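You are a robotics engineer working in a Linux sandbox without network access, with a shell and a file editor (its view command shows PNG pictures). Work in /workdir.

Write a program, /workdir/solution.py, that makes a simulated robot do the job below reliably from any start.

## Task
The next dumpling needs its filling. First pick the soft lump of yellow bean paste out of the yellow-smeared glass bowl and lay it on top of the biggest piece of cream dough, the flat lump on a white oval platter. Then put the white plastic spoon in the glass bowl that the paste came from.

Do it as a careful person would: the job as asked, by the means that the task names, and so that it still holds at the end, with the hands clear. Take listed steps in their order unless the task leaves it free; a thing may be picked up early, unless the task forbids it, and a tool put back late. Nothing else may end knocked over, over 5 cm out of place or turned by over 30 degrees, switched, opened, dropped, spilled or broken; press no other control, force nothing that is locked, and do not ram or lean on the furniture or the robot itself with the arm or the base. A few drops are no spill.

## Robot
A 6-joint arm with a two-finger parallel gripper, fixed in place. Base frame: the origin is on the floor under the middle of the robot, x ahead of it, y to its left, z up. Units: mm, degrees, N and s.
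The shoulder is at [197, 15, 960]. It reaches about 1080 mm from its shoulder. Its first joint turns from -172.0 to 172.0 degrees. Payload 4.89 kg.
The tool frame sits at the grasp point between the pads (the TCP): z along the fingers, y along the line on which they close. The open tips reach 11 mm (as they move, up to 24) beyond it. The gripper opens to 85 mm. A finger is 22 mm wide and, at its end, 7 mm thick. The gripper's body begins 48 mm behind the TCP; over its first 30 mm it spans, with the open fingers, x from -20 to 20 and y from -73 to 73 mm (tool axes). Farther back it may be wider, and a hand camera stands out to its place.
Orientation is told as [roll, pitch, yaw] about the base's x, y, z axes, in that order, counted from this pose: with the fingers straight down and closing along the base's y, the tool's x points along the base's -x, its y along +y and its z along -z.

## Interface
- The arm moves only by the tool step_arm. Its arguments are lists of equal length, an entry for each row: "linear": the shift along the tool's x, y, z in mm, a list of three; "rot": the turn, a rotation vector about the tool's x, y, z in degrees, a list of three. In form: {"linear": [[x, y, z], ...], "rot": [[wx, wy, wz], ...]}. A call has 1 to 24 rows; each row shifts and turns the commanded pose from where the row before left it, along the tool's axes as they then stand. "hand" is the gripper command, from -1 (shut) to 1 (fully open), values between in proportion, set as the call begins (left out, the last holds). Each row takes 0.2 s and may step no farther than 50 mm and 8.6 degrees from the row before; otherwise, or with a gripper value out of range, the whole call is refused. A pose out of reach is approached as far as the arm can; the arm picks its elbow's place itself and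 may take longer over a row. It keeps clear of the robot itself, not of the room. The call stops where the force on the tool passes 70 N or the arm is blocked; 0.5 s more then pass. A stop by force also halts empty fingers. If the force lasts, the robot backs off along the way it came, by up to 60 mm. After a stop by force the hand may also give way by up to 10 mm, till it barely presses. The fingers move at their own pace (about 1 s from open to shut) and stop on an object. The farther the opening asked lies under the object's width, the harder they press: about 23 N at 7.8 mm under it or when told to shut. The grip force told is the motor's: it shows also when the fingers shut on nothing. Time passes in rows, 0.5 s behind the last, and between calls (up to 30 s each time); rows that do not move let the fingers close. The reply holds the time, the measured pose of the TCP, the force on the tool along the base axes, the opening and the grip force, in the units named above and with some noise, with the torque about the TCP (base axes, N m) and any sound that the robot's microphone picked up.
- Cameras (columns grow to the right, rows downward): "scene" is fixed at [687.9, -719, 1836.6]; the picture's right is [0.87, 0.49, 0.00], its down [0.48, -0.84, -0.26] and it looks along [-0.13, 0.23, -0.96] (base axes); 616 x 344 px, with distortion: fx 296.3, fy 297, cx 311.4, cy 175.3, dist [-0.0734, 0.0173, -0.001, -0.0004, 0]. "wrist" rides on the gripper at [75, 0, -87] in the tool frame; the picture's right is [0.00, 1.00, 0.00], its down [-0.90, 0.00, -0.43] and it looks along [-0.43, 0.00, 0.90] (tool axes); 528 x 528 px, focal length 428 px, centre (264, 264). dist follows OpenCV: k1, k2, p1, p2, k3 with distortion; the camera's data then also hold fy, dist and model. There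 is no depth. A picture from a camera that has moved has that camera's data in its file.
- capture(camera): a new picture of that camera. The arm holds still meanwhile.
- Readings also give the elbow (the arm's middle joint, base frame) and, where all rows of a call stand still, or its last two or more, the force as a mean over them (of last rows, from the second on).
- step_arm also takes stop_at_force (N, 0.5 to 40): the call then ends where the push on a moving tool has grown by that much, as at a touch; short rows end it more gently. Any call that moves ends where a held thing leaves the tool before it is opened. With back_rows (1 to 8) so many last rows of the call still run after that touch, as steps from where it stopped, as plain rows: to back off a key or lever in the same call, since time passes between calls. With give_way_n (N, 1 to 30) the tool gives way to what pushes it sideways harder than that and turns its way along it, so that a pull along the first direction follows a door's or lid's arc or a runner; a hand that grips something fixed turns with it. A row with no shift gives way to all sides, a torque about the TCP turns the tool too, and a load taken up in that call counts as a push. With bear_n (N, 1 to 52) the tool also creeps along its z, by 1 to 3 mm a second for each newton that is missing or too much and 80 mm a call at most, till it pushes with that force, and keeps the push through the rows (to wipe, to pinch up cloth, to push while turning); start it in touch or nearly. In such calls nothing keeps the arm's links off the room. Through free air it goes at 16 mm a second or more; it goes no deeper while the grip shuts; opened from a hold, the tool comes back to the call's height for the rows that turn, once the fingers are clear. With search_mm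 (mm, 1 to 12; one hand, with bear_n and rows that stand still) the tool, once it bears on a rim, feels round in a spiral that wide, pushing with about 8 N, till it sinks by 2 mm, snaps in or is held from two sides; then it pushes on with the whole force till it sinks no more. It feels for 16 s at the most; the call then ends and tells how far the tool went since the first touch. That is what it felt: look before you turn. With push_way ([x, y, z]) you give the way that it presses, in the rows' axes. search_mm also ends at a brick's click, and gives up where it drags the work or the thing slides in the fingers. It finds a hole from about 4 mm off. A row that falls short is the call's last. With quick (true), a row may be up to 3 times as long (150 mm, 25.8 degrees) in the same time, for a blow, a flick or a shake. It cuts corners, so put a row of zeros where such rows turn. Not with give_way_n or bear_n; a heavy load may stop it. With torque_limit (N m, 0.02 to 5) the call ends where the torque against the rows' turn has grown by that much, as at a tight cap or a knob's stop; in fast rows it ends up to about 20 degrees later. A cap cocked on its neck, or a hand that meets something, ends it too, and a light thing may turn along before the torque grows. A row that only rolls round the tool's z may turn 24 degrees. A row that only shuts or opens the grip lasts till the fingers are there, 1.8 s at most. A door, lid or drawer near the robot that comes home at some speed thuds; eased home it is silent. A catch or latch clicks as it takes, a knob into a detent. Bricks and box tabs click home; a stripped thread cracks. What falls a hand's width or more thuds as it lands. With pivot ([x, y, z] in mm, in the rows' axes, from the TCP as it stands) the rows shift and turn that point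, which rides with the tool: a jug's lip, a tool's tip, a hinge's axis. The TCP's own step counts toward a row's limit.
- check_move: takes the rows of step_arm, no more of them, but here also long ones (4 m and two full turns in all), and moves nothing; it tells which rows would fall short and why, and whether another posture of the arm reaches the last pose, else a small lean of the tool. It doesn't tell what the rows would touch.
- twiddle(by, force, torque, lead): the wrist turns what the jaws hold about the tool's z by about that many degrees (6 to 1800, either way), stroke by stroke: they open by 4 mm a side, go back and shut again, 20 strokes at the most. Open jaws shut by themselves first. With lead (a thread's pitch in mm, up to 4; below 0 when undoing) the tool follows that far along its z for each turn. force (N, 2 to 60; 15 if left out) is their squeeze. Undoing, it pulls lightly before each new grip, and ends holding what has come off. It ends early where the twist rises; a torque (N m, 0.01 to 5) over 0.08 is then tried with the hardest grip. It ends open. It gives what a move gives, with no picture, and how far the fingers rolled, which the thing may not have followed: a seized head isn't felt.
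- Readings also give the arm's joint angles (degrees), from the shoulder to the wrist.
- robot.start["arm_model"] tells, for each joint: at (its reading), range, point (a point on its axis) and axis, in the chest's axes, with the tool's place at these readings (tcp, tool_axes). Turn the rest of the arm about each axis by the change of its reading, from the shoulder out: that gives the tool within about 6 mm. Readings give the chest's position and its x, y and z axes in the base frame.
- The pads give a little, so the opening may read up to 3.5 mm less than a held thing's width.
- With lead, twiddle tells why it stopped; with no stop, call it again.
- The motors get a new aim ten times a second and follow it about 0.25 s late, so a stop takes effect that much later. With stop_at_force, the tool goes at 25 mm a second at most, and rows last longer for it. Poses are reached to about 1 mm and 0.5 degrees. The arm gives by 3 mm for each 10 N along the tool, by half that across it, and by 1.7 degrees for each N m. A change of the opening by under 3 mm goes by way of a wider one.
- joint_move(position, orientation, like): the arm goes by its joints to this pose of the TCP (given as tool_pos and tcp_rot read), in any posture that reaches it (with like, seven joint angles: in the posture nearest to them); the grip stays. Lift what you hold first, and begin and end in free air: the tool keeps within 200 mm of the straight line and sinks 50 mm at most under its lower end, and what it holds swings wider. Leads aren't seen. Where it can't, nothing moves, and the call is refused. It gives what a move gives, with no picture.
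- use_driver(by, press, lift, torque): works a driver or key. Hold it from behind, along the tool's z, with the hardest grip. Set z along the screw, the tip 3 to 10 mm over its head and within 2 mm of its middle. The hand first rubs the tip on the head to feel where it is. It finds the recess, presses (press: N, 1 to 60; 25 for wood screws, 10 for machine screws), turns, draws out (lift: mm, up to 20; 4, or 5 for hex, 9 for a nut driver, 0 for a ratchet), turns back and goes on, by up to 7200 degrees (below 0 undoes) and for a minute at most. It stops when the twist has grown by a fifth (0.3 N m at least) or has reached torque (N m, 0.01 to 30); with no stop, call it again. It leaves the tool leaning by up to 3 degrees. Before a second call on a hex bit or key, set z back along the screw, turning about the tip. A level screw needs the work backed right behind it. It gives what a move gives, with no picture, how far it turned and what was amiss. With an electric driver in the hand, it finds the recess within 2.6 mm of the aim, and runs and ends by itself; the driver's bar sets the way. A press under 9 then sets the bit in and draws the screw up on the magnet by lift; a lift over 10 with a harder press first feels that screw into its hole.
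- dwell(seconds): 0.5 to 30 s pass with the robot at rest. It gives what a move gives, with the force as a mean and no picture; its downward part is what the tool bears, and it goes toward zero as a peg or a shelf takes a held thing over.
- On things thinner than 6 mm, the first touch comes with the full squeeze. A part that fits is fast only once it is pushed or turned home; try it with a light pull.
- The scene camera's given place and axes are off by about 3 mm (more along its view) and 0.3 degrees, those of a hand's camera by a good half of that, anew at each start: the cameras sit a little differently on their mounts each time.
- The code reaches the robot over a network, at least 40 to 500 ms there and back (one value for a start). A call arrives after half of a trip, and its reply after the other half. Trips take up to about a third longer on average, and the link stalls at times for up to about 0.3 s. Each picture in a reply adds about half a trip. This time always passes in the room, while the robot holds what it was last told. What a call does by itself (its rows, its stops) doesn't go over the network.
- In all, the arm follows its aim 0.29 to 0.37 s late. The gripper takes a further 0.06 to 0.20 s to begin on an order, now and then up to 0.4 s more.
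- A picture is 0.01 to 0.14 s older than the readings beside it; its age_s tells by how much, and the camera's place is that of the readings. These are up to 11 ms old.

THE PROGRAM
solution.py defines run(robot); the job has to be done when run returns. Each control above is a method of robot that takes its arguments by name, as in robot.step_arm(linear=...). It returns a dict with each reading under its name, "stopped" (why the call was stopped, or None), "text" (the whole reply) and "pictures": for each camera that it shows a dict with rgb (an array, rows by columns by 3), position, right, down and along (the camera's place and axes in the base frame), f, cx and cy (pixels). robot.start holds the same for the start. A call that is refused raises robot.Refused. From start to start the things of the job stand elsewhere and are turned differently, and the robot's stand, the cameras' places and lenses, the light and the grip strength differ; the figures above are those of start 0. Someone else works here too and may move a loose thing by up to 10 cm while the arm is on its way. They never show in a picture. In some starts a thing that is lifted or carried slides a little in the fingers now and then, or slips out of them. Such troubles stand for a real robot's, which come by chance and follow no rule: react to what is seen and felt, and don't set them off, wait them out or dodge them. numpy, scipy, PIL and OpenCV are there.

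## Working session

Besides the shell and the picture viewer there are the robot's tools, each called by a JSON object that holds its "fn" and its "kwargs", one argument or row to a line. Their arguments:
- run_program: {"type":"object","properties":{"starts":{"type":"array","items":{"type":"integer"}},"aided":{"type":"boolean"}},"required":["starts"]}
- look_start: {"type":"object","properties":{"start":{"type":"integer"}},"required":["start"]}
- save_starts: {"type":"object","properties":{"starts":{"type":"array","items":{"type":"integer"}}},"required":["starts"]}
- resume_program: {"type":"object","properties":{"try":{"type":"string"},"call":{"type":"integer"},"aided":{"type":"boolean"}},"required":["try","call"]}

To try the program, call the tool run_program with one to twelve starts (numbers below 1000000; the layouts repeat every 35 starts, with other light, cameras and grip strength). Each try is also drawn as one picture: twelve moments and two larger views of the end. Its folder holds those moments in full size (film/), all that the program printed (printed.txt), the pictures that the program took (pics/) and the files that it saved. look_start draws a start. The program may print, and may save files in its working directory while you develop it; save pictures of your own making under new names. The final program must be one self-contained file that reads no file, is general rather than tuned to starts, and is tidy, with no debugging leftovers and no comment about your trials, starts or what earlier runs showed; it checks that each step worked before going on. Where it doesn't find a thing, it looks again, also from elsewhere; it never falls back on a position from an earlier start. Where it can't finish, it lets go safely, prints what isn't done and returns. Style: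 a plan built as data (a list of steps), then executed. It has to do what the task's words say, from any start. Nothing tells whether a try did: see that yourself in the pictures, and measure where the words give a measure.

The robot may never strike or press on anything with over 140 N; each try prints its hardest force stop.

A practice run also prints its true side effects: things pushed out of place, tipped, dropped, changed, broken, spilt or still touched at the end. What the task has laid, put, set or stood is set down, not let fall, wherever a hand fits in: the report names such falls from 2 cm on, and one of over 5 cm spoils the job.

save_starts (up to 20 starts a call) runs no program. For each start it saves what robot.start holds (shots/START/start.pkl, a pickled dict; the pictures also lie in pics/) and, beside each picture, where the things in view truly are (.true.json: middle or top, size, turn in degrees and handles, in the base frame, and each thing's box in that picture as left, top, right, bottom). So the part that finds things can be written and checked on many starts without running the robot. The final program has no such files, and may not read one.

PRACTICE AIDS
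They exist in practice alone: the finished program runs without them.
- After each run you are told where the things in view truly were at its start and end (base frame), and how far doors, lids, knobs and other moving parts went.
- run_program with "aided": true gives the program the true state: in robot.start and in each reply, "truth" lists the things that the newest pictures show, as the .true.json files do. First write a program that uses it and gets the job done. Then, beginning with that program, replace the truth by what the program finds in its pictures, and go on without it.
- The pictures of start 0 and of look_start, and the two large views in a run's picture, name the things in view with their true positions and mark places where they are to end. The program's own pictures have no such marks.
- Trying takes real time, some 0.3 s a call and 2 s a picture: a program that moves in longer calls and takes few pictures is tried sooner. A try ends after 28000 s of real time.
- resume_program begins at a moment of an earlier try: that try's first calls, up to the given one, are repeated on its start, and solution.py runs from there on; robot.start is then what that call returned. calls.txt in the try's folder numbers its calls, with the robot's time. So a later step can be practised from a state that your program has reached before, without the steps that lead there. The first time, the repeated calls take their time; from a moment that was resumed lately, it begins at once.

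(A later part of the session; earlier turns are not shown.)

View /workdir/pics/m0.png

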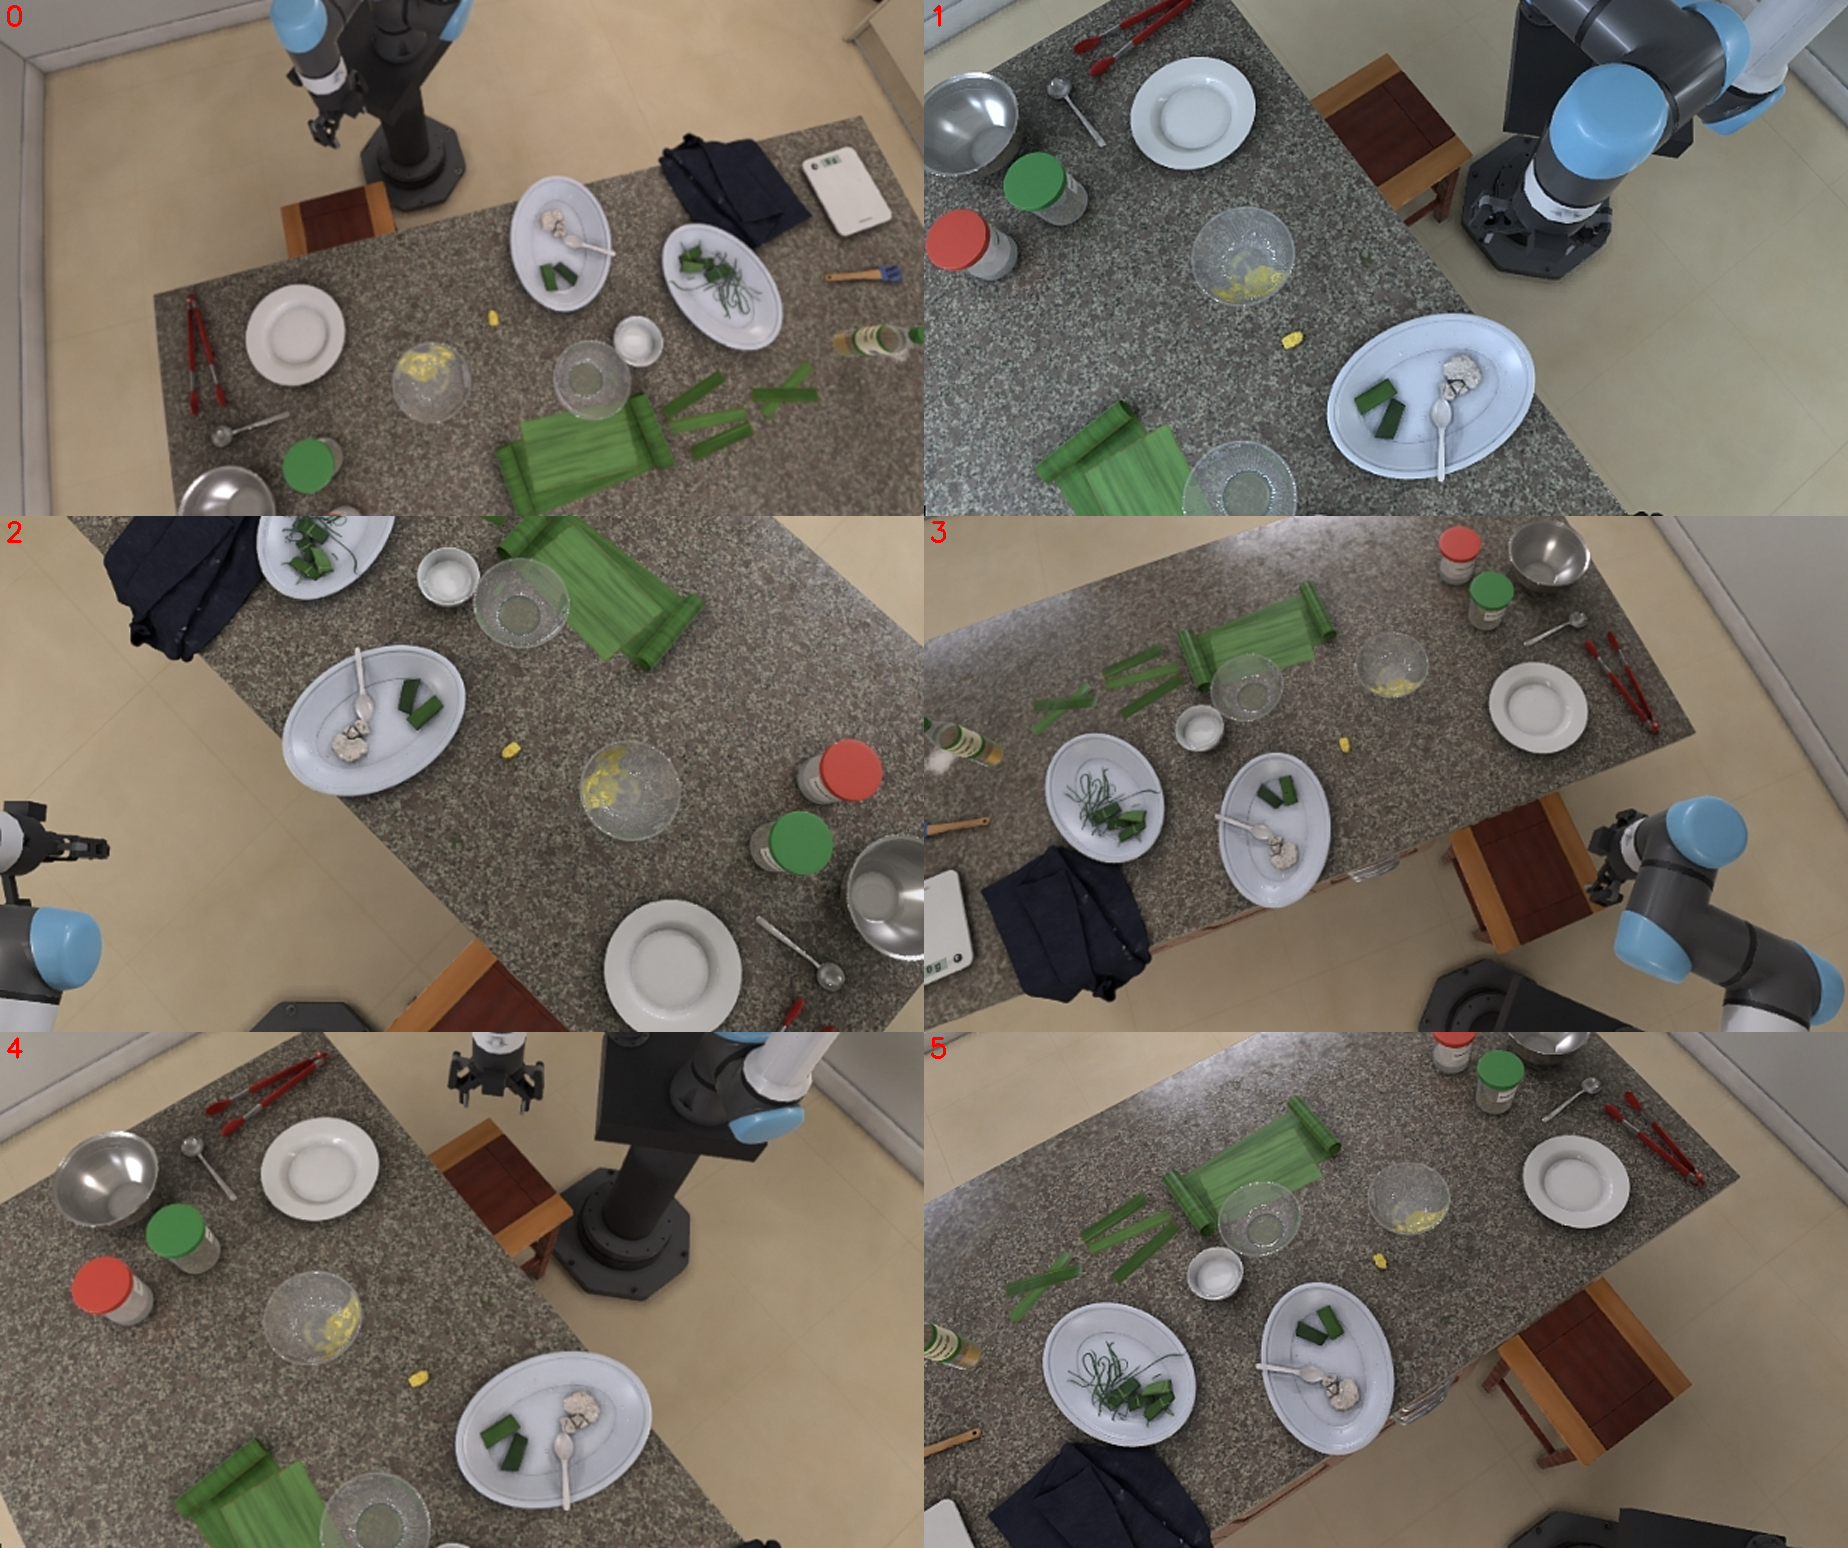

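View /workdir/pics/m6.png

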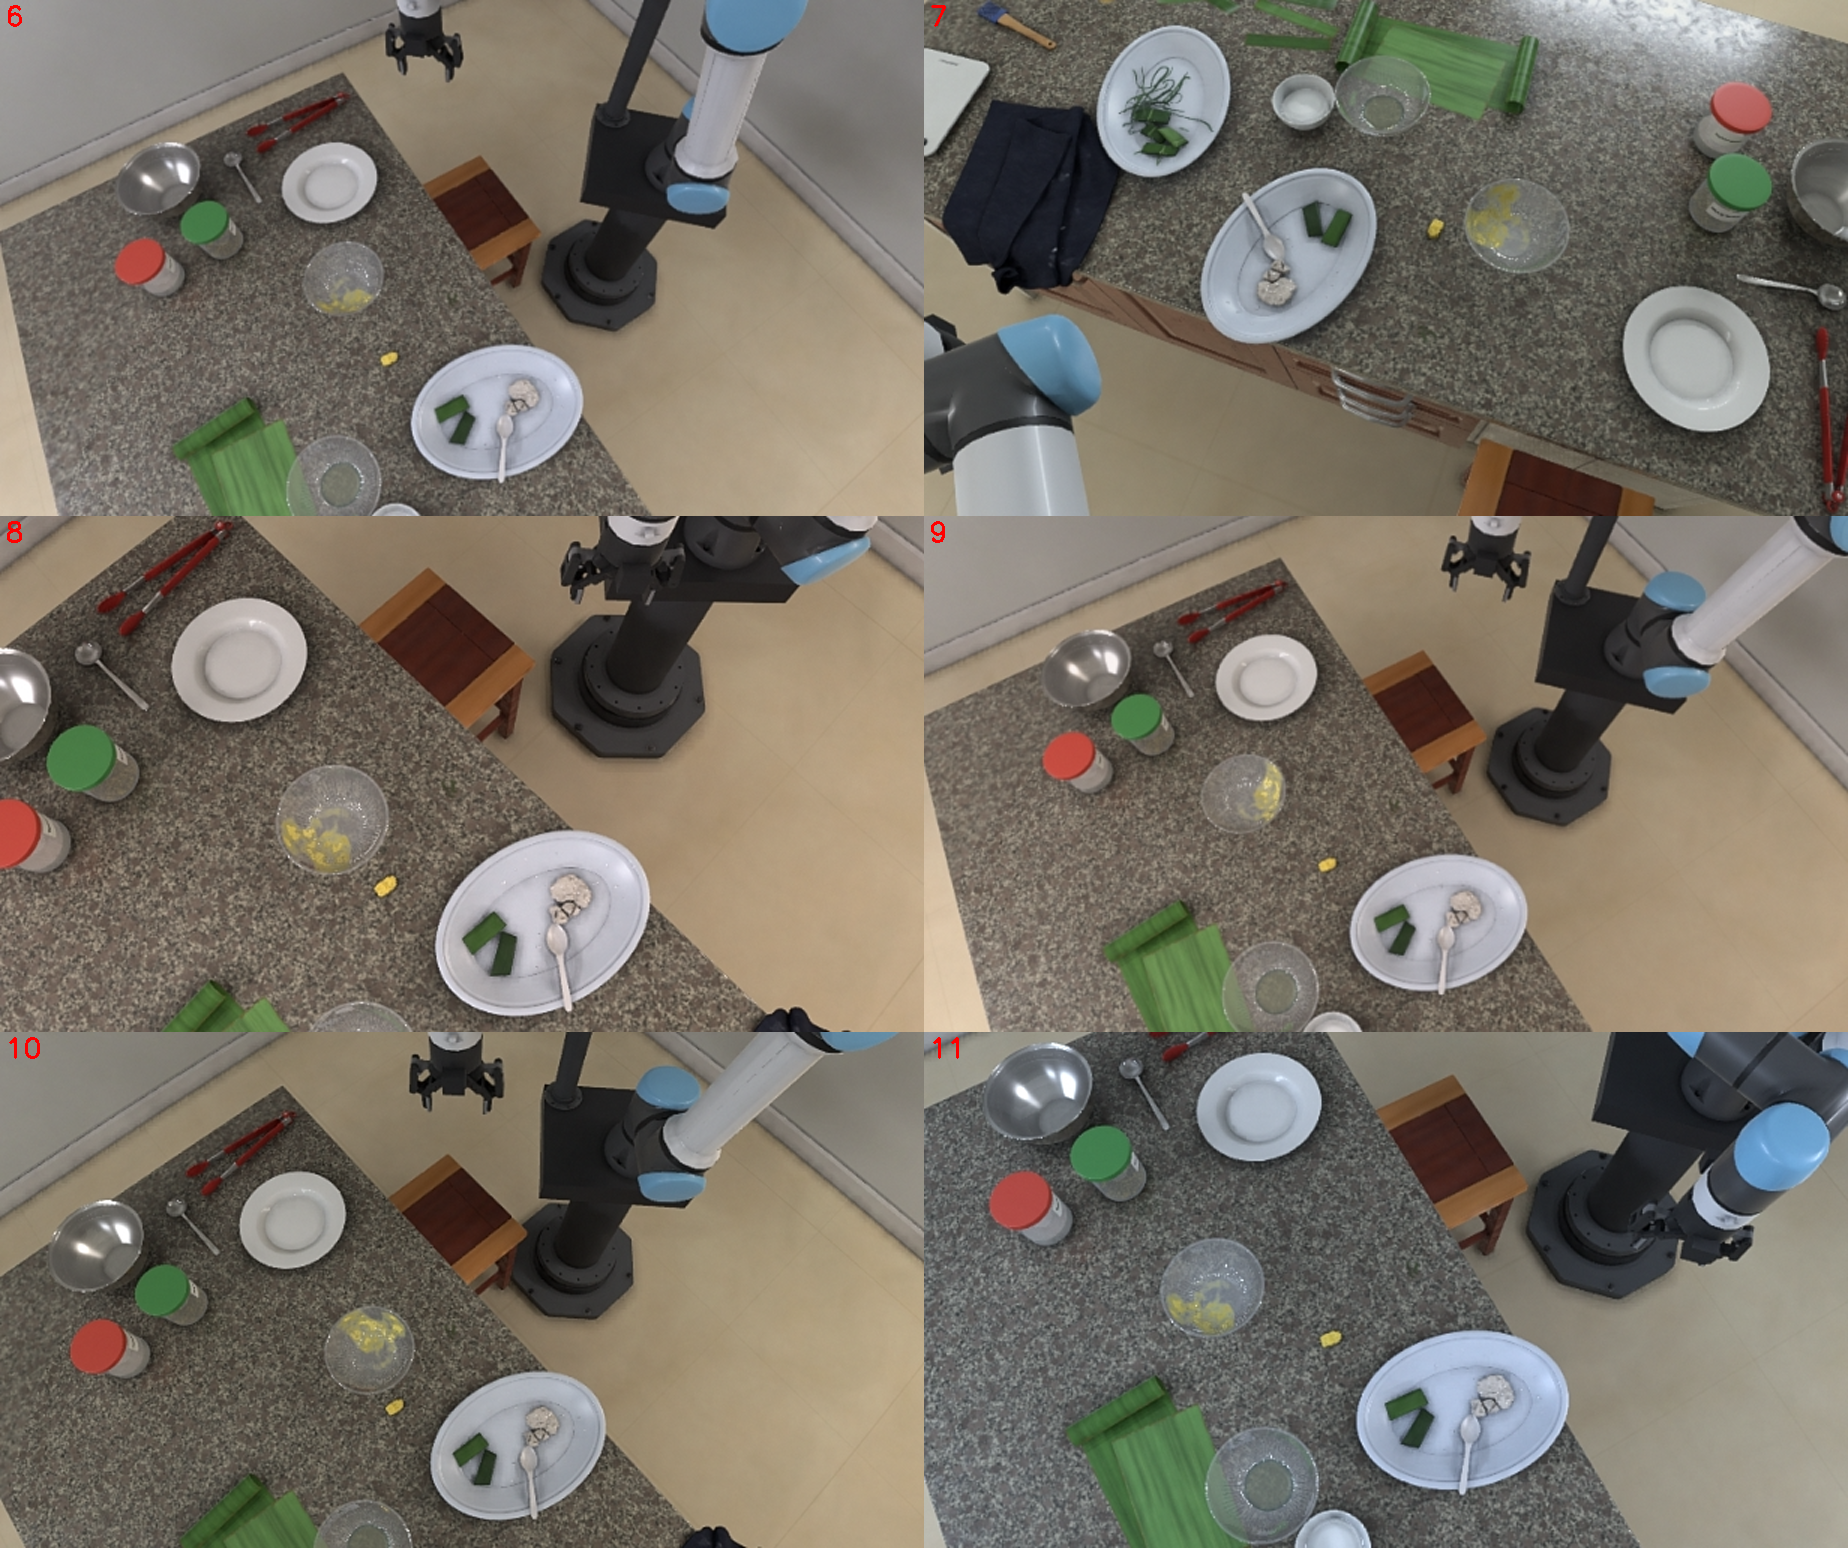

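View /workdir/pics/m18.png

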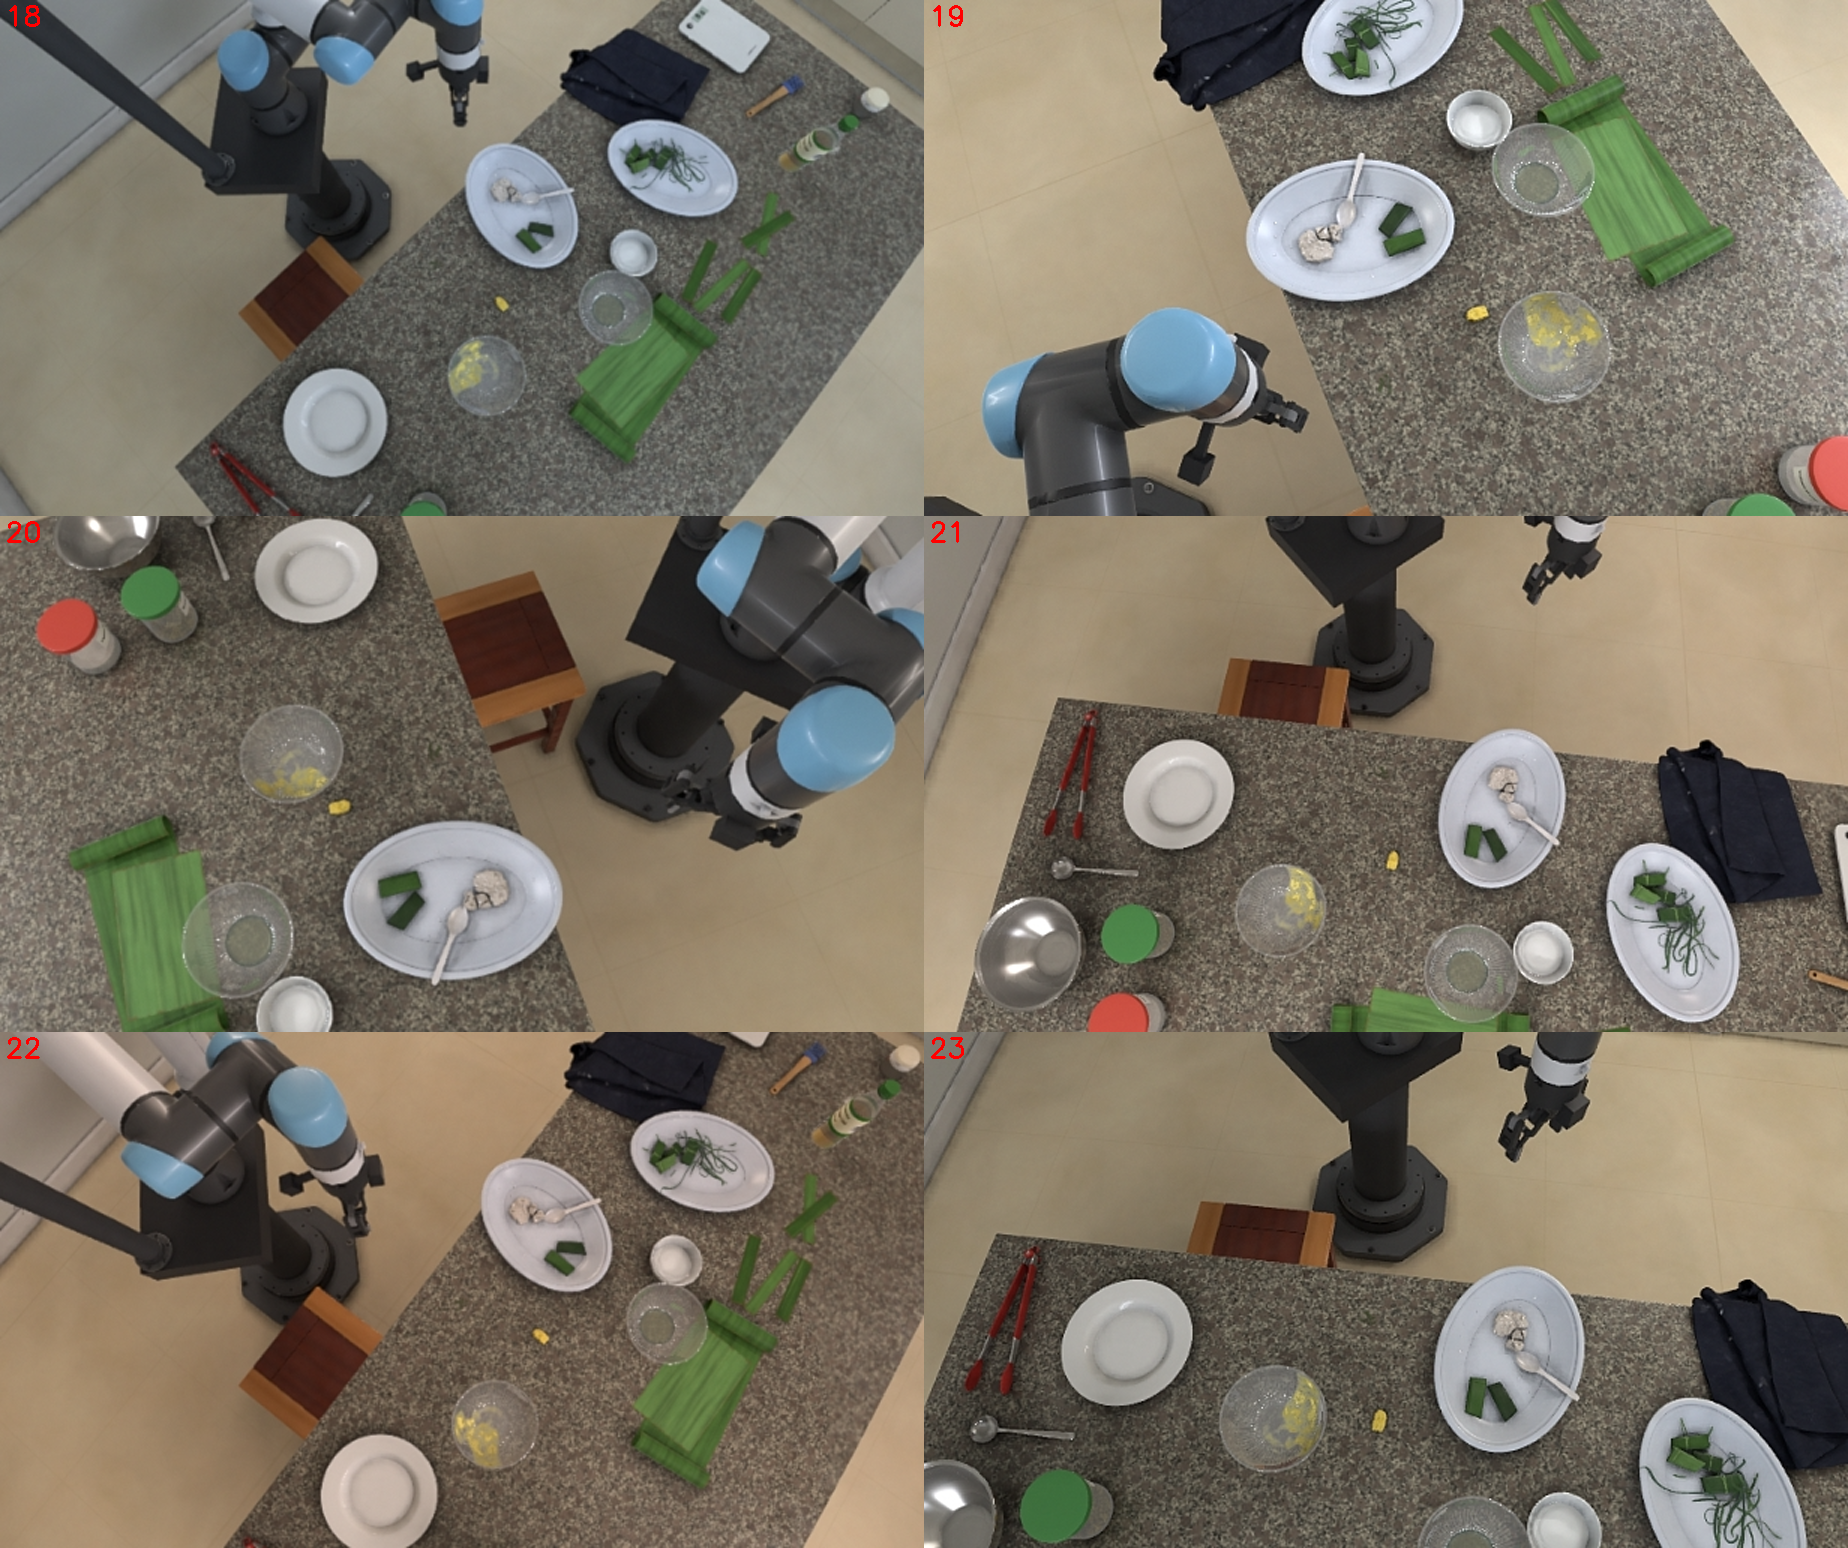

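```bash
mkdir -p /workdir/dev && cd /workdir && cat > dev/base.py <<'E'
import numpy as np, cv2, pickle
from scipy.spatial.transform import Rotation as Rot
R0 = np.diag([-1.0, 1.0, -1.0])
def rot_of(rpy): return Rot.from_euler('xyz', rpy, degrees=True).as_matrix() @ R0
def down(yaw, pitch=0.0): return rot_of([0, pitch, yaw])
class Arm:
    def __init__(s, robot):
        s.r = robot; s.last = robot.start; s.log=[]
    @property
    def p(s): return np.array(s.last['tool_pos'], float)
    @property
    def R(s): return rot_of(s.last['tcp_rot'])
    def rows(s, p, R, step=45.0, turn=8.0):
        w = Rot.from_matrix(s.R.T @ R).as_rotvec(degrees=True)
        d = np.asarray(p, float) - s.p
        n = max(1, int(np.ceil(max(np.linalg.norm(d) / step, np.linalg.norm(w) / turn))))
        lin, rot, Rk = [], [], s.R
        for k in range(n):
            lin.append((Rk.T @ d / n).tolist()); rot.append((w / n).tolist())
            Rk = Rk @ Rot.from_rotvec(w / n, degrees=True).as_matrix()
        return lin, rot
    def go(s, p, R=None, step=45.0, **kw):
        R = s.R if R is None else R
        lin, rot = s.rows(p, R, step)
        for k in range(0, len(lin), 24):
            s.last = s.r.step_arm(linear=lin[k:k+24], rot=rot[k:k+24], **kw)
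            if s.last['stopped']: break
        print('go', np.round(p,1), '->', s.last['tool_pos'], s.last['tcp_rot'], 'F', s.last['force'], 'w', s.last['grip_width'], s.last['grip_force'], 'stop', s.last['stopped'], 't', s.last['time_s'], list(s.last.get('pictures') or []))
        return s.last
    def hand(s, mm, n=1):
        s.last = s.r.step_arm(linear=[[0,0,0]]*n, rot=[[0,0,0]]*n, hand=float(np.clip(mm/42.5-1,-1,1)))
        print('hand', mm, '->', s.last['tool_pos'], 'F', s.last['force'], 'w', s.last['grip_width'], s.last['grip_force'], 'stop', s.last['stopped'], 't', s.last['time_s'])
    def cap(s, cam='wrist', tag=''):
        r = s.r.capture(camera=cam)
        s.log.append((tag, r))
        return r
    def save(s): pickle.dump(s.log, open('log.pkl','wb'))
def truth(r, name):
    t = r['truth']
    if isinstance(t, dict): t = t.get('things', t)
    return [x for x in t if x['name']==name]
E
cat dev/base.py > solution.py; cat >> solution.py <<'E'
def run(robot):
    a = Arm(robot)
    print(robot.start['truth'])
    P = np.array(truth(robot.start,'bean paste lump')[0]['centre'])
    D = np.array(truth(robot.start,'dough lump')[0]['centre'])
    S = np.array(truth(robot.start,'plastic spoon')[0]['centre'])
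    B = np.array(truth(robot.start,'glass paste bowl')[0]['centre'])
    for tag,T in (('P',P),('B',B),('D',D),('S',S)):
        for h in (200,100):
            r=a.go([T[0]-30,T[1],T[2]+h], down(0))
            r=a.cap(tag=tag)
    print(a.last['text']); print(r['text']); print(r.keys())
    a.go([P[0],P[1],900], down(0))
    a.cap('scene')
    for w in (60,40,25,15,0):
        a.hand(w); a.cap()
    a.save()
E
```

```text
(no output)
```

{"fn": "run_program", "kwargs": {
  "starts": [0],
  "aided": true
}}

```text
start 0: the program ran to its end; ended at 34 s after 28 calls; force stops 0; side effects: none; picture: runs/004_start0/film.png
truly, at the start (base frame, mm): bean paste lump middle [671.0, -560.0, 805.0]; dough lump middle [677.0, -277.0, 810.0]; plastic spoon middle [788.0, -298.0, 823.0], turned -174.0 degrees; glass paste bowl middle [624.0, -753.0, 832.0], turned -28.0 degrees; leaf shred middle [512.0, -459.0, 801.0]; leaf shred middle [518.0, -468.0, 801.0]
truly, at the end (base frame, mm): bean paste lump middle [671.0, -560.0, 805.0]; dough lump middle [677.0, -277.0, 810.0]; plastic spoon middle [788.0, -298.0, 823.0], turned -174.0 degrees; glass paste bowl middle [624.0, -753.0, 832.0], turned -28.0 degrees; untied leaf parcel middle [739.0, -410.0, 811.0]; untied leaf parcel middle [771.0, -380.0, 810.0]; oval platter middle [723.0, -323.0, 818.0], turned -151.0 degrees; glass oil bowl middle [921.0, -579.0, 832.0], turned -135.0 degrees; dough piece middle [713.0, -298.0, 811.0]; dough piece middle [706.0, -280.0, 811.0]; leaf shred middle [978.0, -546.0, 801.0]; rice bowl middle [978.0, -452.0, 826.0], turned -135.0 degrees; banana leaf middle [974.0, -712.0, 801.0]; banana leaf middle [992.0, -726.0, 808.0]
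truly, parts that move: top island drawer unit drawer slides from 0 (shut) to 475 (open) mm: 0 at the start, 0 to 0 on the way, 0 at the end
12.0], 'yaw': -174.0, 'tilt': 14, 'foot_top_z': [801.0, 844.0]}, {'name': 'glass paste bowl', 'centre': [624.0, -753.0, 832.0], 'size': [169.0, 169.0, 64.0], 'yaw': -28.0, 'tilt': 0, 'foot_top_z': [800.0, 864.0]}, {'name': 'leaf shred', 'centre': [512.0, -459.0, 801.0], 'corners': [[519.0, -459.0, 801.0], [520.0, -453.0, 801.0], [501.0, -464.0, 801.0], [501.0, -464.0, 801.0]], 'top_z': 801.0}, {'name': 'leaf shred', 'centre': [518.0, -468.0, 801.0], 'corners': [[529.0, -461.0, 801.0], [528.0, -456.0, 801.0], [502.0, -474.0, 801.0], [505.0, -475.0, 801.0]], 'top_z': 801.0}]
go [ 641. -560. 1005.] -> [639.5, -561.1, 1004.2] [0.1, 0.1, 0.0] F [1.2, -0.2, 0.0] w 85.2 0.0 stop None t 3.0 []
go [ 641. -560.  905.] -> [640.8, -560.3, 904.6] [0.0, 0.0, 0.0] F [-0.4, 0.4, -0.3] w 85.2 0.0 stop None t 5.0 []
go [ 594. -753. 1032.] -> [608.4, -689.3, 992.9] [-0.2, -0.2, 0.0] F [-0.3, -0.3, -0.3] w 85.2 0.0 stop None t 7.4 []
go [ 594. -753.  932.] -> [606.6, -696.0, 984.4] [-0.4, -0.3, 0.0] F [0.0, -0.1, 0.3] w 85.2 0.0 stop None t 9.0 []
go [ 647. -277. 1010.] -> [647.6, -278.0, 1009.2] [-0.1, -0.2, 0.0] F [0.3, -0.9, 0.0] w 85.2 0.1 stop None t 13.3 []
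go [ 647. -277.  910.] -> [647.9, -276.4, 911.1] [0.0, 0.0, 0.0] F [0.1, 0.2, -0.3] w 85.2 0.1 stop None t 16.2 []
go [ 758. -298. 1023.] -> [754.9, -298.5, 1021.8] [0.0, 0.1, 0.0] F [1.0, 0.1, -0.6] w 85.2 0.1 stop None t 18.4 []
go [ 758. -298.  923.] -> [758.0, -297.6, 921.2] [0.0, 0.1, 0.0] F [0.2, 0.3, -0.5] w 85.2 0.0 stop None t 20.4 []
time_s: 20.4
tool_pos: [758.0, -297.6, 921.2]
tcp_rot: [0.0, 0.1, 0.0]
force: [0.2, 0.3, -0.5]
torque: [0.0, 0.02, 0.05]
grip_width: 85.2
grip_force: 0.0
joint angles: [-33.3, 40.2, 0.0, 67.9, 108.0, 90.0, -33.3]
elbow: [291.4, -142.6, 1285.2]
joints allow a turn about the tool's z of: [200.0, -140.0]
chest position: [0.0, -0.1, 959.9]
chest axes: [[1.0, 0.0, 0.0], [0.0, 1.0, 0.0], [0.0, 0.0, 1.0]]
taken
dict_keys(['stopped', 'text', 'taken', 'truth', 'pictures'])
go [ 671. -560.  900.] -> [673.0, -558.0, 901.2] [0.1, 0.0, 0.0] F [-0.2, -0.9, -0.3] w 85.2 0.1 stop None t 23.2 []
hand 60 -> [673.2, -558.1, 902.4] F [-0.2, 1.0, 0.0] w 60.4 0.0 stop None t 25.2
hand 40 -> [673.2, -558.1, 902.4] F [-0.1, -0.4, -0.2] w 40.3 0.0 stop None t 27.2
hand 25 -> [673.2, -558.1, 902.4] F [0.6, 0.1, -0.8] w 25.0 0.1 stop None t 29.2
hand 15 -> [673.2, -558.1, 902.4] F [-0.6, 0.2, 0.5] w 14.9 0.1 stop None t 31.0
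hand 0 -> [673.2, -558.1, 902.4] F [0.4, -0.1, 0.5] w 0.0 18.0 stop None t 32.9
```

```bash
cd /workdir && ls runs/004_start0 runs/004_start0/pics; cat runs/004_start0/calls.txt | head -12; cat > dev/mont.py <<'E'
import sys,cv2,numpy as np
def mont(ims,out,cols=3,sz=None,labels=None):
    ims=[i if i.ndim==3 else cv2.cvtColor(i,cv2.COLOR_GRAY2BGR) for i in ims]
    if sz: ims=[cv2.resize(i,(sz,int(sz*i.shape[0]/i.shape[1])),interpolation=cv2.INTER_AREA if sz<i.shape[1] else cv2.INTER_CUBIC) for i in ims]
    H=max(i.shape[0] for i in ims);W=max(i.shape[1] for i in ims)
    rows=(len(ims)+cols-1)//cols
    M=np.zeros((rows*H,cols*W,3),np.uint8)
    for k,i in enumerate(ims):
        M[k//cols*H:k//cols*H+i.shape[0],k%cols*W:k%cols*W+i.shape[1]]=i
        if labels: cv2.putText(M,str(labels[k]),(k%cols*W+4,k//cols*H+16),0,0.55,(0,0,255),2)
    cv2.imwrite(out,M)
if __name__=='__main__':
    out=sys.argv[1];cols=int(sys.argv[2]);sz=int(sys.argv[3]);fs=sys.argv[4:]
    mont([cv2.imread(f) for f in fs],out,cols,sz or None,[f.split('/')[-1][:-4] for f in fs])
E
python3 dev/mont.py pics/a.png 3 0 $(ls runs/004_start0/pics/*wrist.png | sed -n '2,9p;13p')
```

```text
runs/004_start0:
calls.txt
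film
film.png
log.pkl
pics
printed.txt
solution.py

runs/004_start0/pics:
000_scene.json
000_scene.png
000_wrist.json
000_wrist.png
002_wrist.json
002_wrist.png
004_wrist.json
004_wrist.png
007_wrist.json
007_wrist.png
009_wrist.json
009_wrist.png
012_wrist.json
012_wrist.png
014_wrist.json
014_wrist.png
016_wrist.json
016_wrist.png
019_wrist.json
019_wrist.png
021_scene.json
021_scene.png
023_wrist.json
023_wrist.png
025_wrist.json
025_wrist.png
028_wrist.json
028_wrist.png
030_wrist.json
030_wrist.png
032_wrist.json
032_wrist.png
1 3.0 s step_arm
2 3.2 s capture
3 5.0 s step_arm
4 5.3 s capture
5 7.4 s step_arm
6 7.7 s capture
7 9.0 s step_arm
8 9.2 s capture
9 13.3 s step_arm
10 13.6 s capture
11 16.2 s step_arm
12 16.4 s capture
```

View /workdir/pics/a.png

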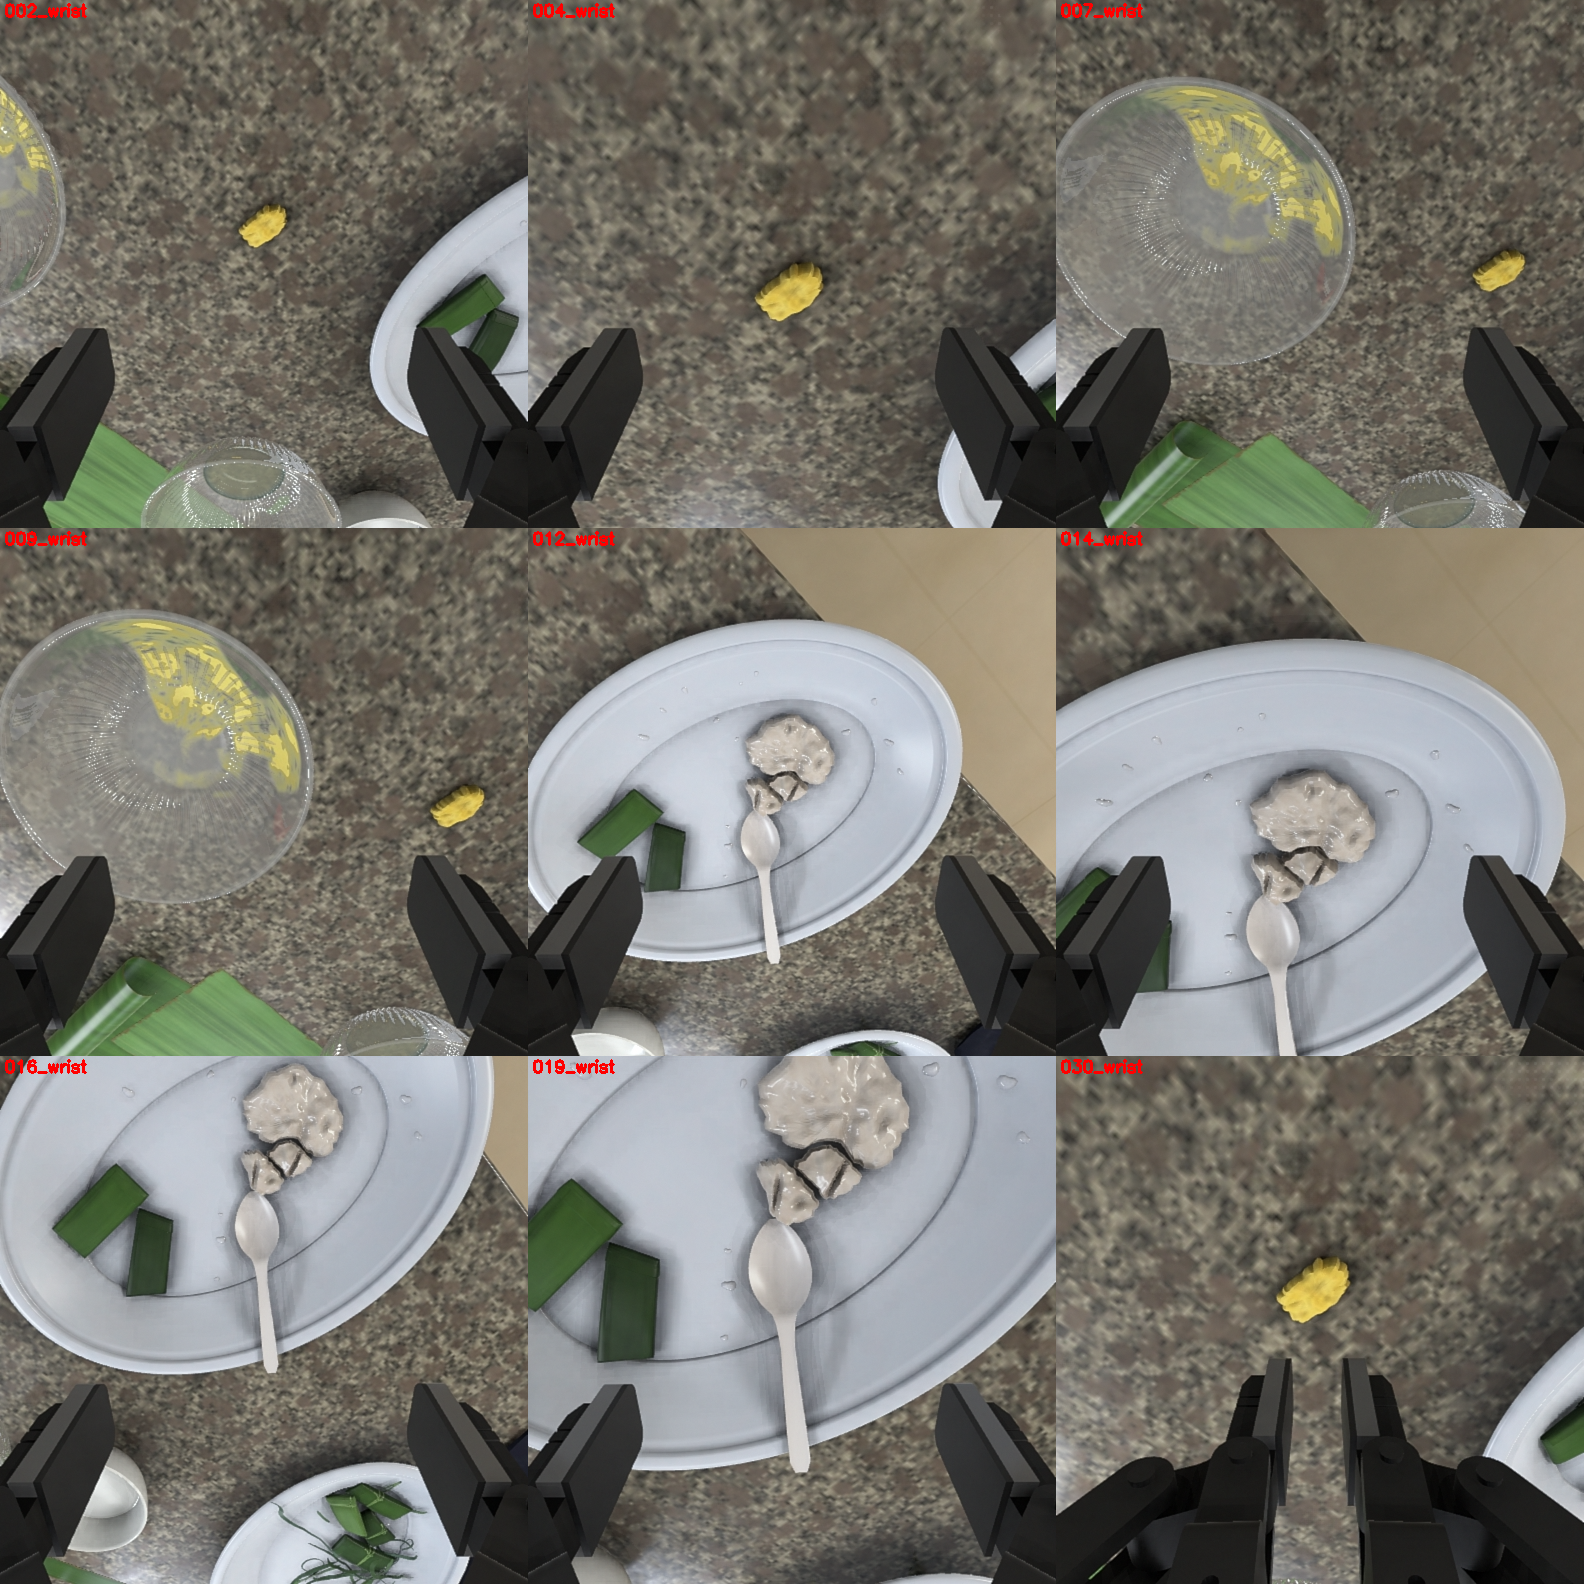

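```bash
cd /workdir && cat > dev/base.py <<'E'
import numpy as np, cv2, pickle
from scipy.spatial.transform import Rotation as Rot
R0 = np.diag([-1.0, 1.0, -1.0])
def rot_of(rpy): return Rot.from_euler('xyz', rpy, degrees=True).as_matrix() @ R0
def down(yaw, pitch=0.0): return rot_of([0, pitch, yaw])
class Arm:
    def __init__(s, robot):
        s.r = robot; s.last = robot.start; s.log=[]; s.sync()
    def sync(s):
        s.p=np.array(s.last['tool_pos'], float); s.R=rot_of(s.last['tcp_rot'])
    def rows(s, p, R, step=45.0, turn=8.0):
        w = Rot.from_matrix(s.R.T @ R).as_rotvec(degrees=True)
        d = np.asarray(p, float) - s.p
        n = max(1, int(np.ceil(max(np.linalg.norm(d) / step, np.linalg.norm(w) / turn))))
        lin, rot, Rk = [], [], s.R
        for k in range(n):
            lin.append((Rk.T @ d / n).tolist()); rot.append((w / n).tolist())
            Rk = Rk @ Rot.from_rotvec(w / n, degrees=True).as_matrix()
        return lin, rot
    def go(s, p, R=None, step=45.0, **kw):
        R = s.R if R is None else R
        lin, rot = s.rows(p, R, step)
        lin += [[0,0,0]]*3; rot += [[0,0,0]]*3
        for k in range(0, len(lin), 24):
            s.last = s.r.step_arm(linear=lin[k:k+24], rot=rot[k:k+24], **kw)
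            if s.last['stopped']: break
        s.sync()
        print('go', np.round(p,1), '->', s.last['tool_pos'], s.last['tcp_rot'], 'F', s.last['force'], 'w', s.last['grip_width'], s.last['grip_force'], 'stop', s.last['stopped'], 't', s.last['time_s'])
        return s.last
    def hand(s, mm, n=1):
        s.last = s.r.step_arm(linear=[[0,0,0]]*n, rot=[[0,0,0]]*n, hand=float(np.clip(mm/42.5-1,-1,1)))
        print('hand', mm, '->', s.last['tool_pos'], 'F', s.last['force'], 'w', s.last['grip_width'], s.last['grip_force'], 'stop', s.last['stopped'], 't', s.last['time_s'])
    def cap(s, cam='wrist', tag=''):
        r = s.r.capture(camera=cam)
        s.log.append((tag, r, {k:v for k,v in s.last.items() if k!='pictures'}))
        return r
    def save(s): pickle.dump(s.log, open('log.pkl','wb'))
def truth(r, name):
    t = r['truth']
    if isinstance(t, dict): t = t.get('things', t)
    return [x for x in t if x['name']==name]
E
cat dev/base.py > solution.py; cat >> solution.py <<'E'
def run(robot):
    a = Arm(robot)
    P = np.array(truth(robot.start,'bean paste lump')[0]['centre'])
    D = np.array(truth(robot.start,'dough lump')[0]['centre'])
    lin,rot=a.rows([900,-700,1000],down(0))
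    print(robot.check_move(linear=lin,rot=rot))
    a.go([650,-500,1200], down(0))
    a.go([680,-560,1480], down(-50)@Rot.from_euler('z',0,degrees=True).as_matrix() if 0 else Rot.from_rotvec(np.array([-0.766,-0.643,0])*80,degrees=True).as_matrix()@down(-50))
    a.cap('scene')
    a.hand(30); a.cap('scene')
    a.go(a.p, a.R@Rot.from_euler('z',90,degrees=True).as_matrix()); a.cap('scene')
    a.go([650,-500,1200], down(0))
    for w in (85,40,10):
        a.hand(w)
        a.go([600,-480,840], down(0))
        a.go([600,-480,800], down(0), step=3, stop_at_force=3)
        print(a.last['text'])
        a.go([600,-480,860], down(0))
    a.hand(40)
    R=down(-57)
    a.go([P[0],P[1],880],R); a.cap()
    a.go([P[0],P[1],826],R); a.cap()
    for w in (26,22,18,15):
        a.hand(w); r=a.cap(); print(truth(r,'bean paste lump'))
    a.go([P[0],P[1],900],R,step=15); r=a.cap(); print(truth(r,'bean paste lump'))
    a.go([D[0],D[1],900],R,step=30); r=a.cap(); print(truth(r,'bean paste lump'))
    a.go([D[0],D[1],845],R,step=15); r=a.cap(); print(truth(r,'bean paste lump'))
    a.go([D[0],D[1],835],R,step=2,stop_at_force=1.5); r=a.cap(); print(truth(r,'bean paste lump'),truth(r,'dough lump'))
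    a.hand(32); r=a.cap(); print(truth(r,'bean paste lump'))
    a.go([D[0],D[1],900],R,step=15); r=a.cap(); print(truth(r,'bean paste lump'),truth(r,'dough lump'))
    a.save()
E
```

```text
(no output)
```

{"fn": "run_program", "kwargs": {
  "starts": [0],
  "aided": true
}}

```text
start 0: the program ran to its end; ended at 81 s after 46 calls; force stops 0; side effects: none; picture: runs/005_start0/film.png
truly, at the start (base frame, mm): bean paste lump middle [671.0, -560.0, 805.0]; dough lump middle [677.0, -277.0, 810.0]; plastic spoon middle [788.0, -298.0, 823.0], turned -174.0 degrees; glass paste bowl middle [624.0, -753.0, 832.0], turned -28.0 degrees; leaf shred middle [512.0, -459.0, 801.0]; leaf shred middle [518.0, -468.0, 801.0]
truly, at the end (base frame, mm): bean paste lump middle [677.0, -279.0, 820.0]; dough lump middle [677.0, -278.0, 810.0]; plastic spoon middle [788.0, -298.0, 823.0], turned -174.0 degrees; glass paste bowl middle [624.0, -753.0, 832.0], turned -28.0 degrees; dough piece middle [706.0, -280.0, 811.0]; dough piece middle [713.0, -298.0, 811.0]; oval platter middle [723.0, -323.0, 818.0], turned -150.0 degrees; untied leaf parcel middle [771.0, -380.0, 810.0]; untied leaf parcel middle [739.0, -410.0, 811.0]; rice bowl middle [978.0, -452.0, 826.0], turned -135.0 degrees; tied leaf parcel middle [1018.0, -186.0, 810.0]; tied leaf parcel middle [1029.0, -218.0, 813.0]; leaf tie middle [1048.0, -260.0, 817.0]; glass oil bowl middle [921.0, -579.0, 832.0], turned -135.0 degrees; tied leaf parcel middle [1056.0, -189.0, 810.0]; leaf shred middle [978.0, -546.0, 801.0]
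truly, parts that move: top island drawer unit drawer slides from 0 (shut) to 475 (open) mm: 0 at the start, 0 to 0 on the way, 0 at the end; second island drawer unit drawer slides from 0 (shut) to 475 (open) mm: 0 at the start, 0 to 0 on the way, 0 at the end; third island drawer unit drawer slides from 0 (shut) to 475 (open) mm: 0 at the start, 0 to 0 on the way, 0 at the end
one t 63.3
[{'name': 'bean paste lump', 'centre': [672.0, -560.0, 806.0], 'corners': [[686.0, -571.0, 805.0], [671.0, -543.0, 805.0], [658.0, -547.0, 806.0], [677.0, -578.0, 803.0]], 'top_z': 814.0}]
go [ 671. -560.  900.] -> [670.9, -560.4, 899.5] [0.0, 0.3, -57.2] F [0.9, 0.0, 0.2] w 14.4 0.4 stop None t 66.3
[{'name': 'bean paste lump', 'centre': [671.0, -561.0, 879.0], 'corners': [[685.0, -573.0, 878.0], [670.0, -544.0, 879.0], [657.0, -548.0, 880.0], [676.0, -579.0, 877.0]], 'top_z': 887.0}]
go [ 677. -277.  900.] -> [675.9, -276.0, 900.6] [0.0, 0.1, -56.8] F [-0.4, -0.2, 0.2] w 14.4 0.1 stop None t 70.2
[{'name': 'bean paste lump', 'centre': [676.0, -276.0, 880.0], 'corners': [[690.0, -288.0, 879.0], [675.0, -260.0, 880.0], [662.0, -264.0, 881.0], [682.0, -295.0, 878.0]], 'top_z': 888.0}]
go [ 677. -277.  845.] -> [675.9, -277.2, 843.3] [-0.1, -0.3, -56.7] F [0.6, -0.2, 0.0] w 14.4 0.3 stop None t 73.0
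[{'name': 'bean paste lump', 'centre': [676.0, -278.0, 823.0], 'corners': [[690.0, -289.0, 822.0], [675.0, -261.0, 823.0], [662.0, -265.0, 823.0], [681.0, -296.0, 821.0]], 'top_z': 831.0}]
go [ 677. -277.  835.] -> [677.3, -278.9, 839.5] [0.0, 0.1, -57.2] F [-0.2, 0.7, 0.2] w 14.4 0.9 stop stopped in row 5: the force on the tool changed by as much as was asked; the commanded pose now lies on the row's line, as far along as the tool got t 75.3
[{'name': 'bean paste lump', 'centre': [678.0, -279.0, 820.0], 'corners': [[692.0, -291.0, 819.0], [676.0, -262.0, 820.0], [664.0, -266.0, 821.0], [683.0, -298.0, 817.0]], 'top_z': 828.0}] [{'name': 'dough lump', 'centre': [677.0, -278.0, 810.0], 'corners': [[686.0, -306.0, 810.0], [703.0, -256.0, 809.0], [672.0, -252.0, 810.0], [655.0, -293.0, 810.0]], 'top_z': 817.0}]
hand 32 -> [677.4, -278.8, 839.7] F [0.1, -0.9, -0.2] w 32.6 0.2 stop None t 77.2
[{'name': 'bean paste lump', 'centre': [677.0, -279.0, 820.0], 'corners': [[691.0, -291.0, 820.0], [676.0, -262.0, 820.0], [663.0, -265.0, 821.0], [682.0, -297.0, 818.0]], 'top_z': 828.0}]
go [ 677. -277.  900.] -> [677.0, -276.3, 900.0] [0.0, 0.1, -57.2] F [0.0, -0.1, 0.8] w 32.6 0.0 stop None t 80.2
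[{'name': 'bean paste lump', 'centre': [677.0, -279.0, 820.0], 'corners': [[691.0, -291.0, 820.0], [676.0, -262.0, 820.0], [663.0, -265.0, 821.0], [682.0, -297.0, 818.0]], 'top_z': 828.0}] [{'name': 'dough lump', 'centre': [677.0, -278.0, 810.0], 'corners': [[685.0, -306.0, 810.0], [703.0, -256.0, 809.0], [672.0, -252.0, 810.0], [655.0, -294.0, 810.0]], 'top_z': 817.0}]
```

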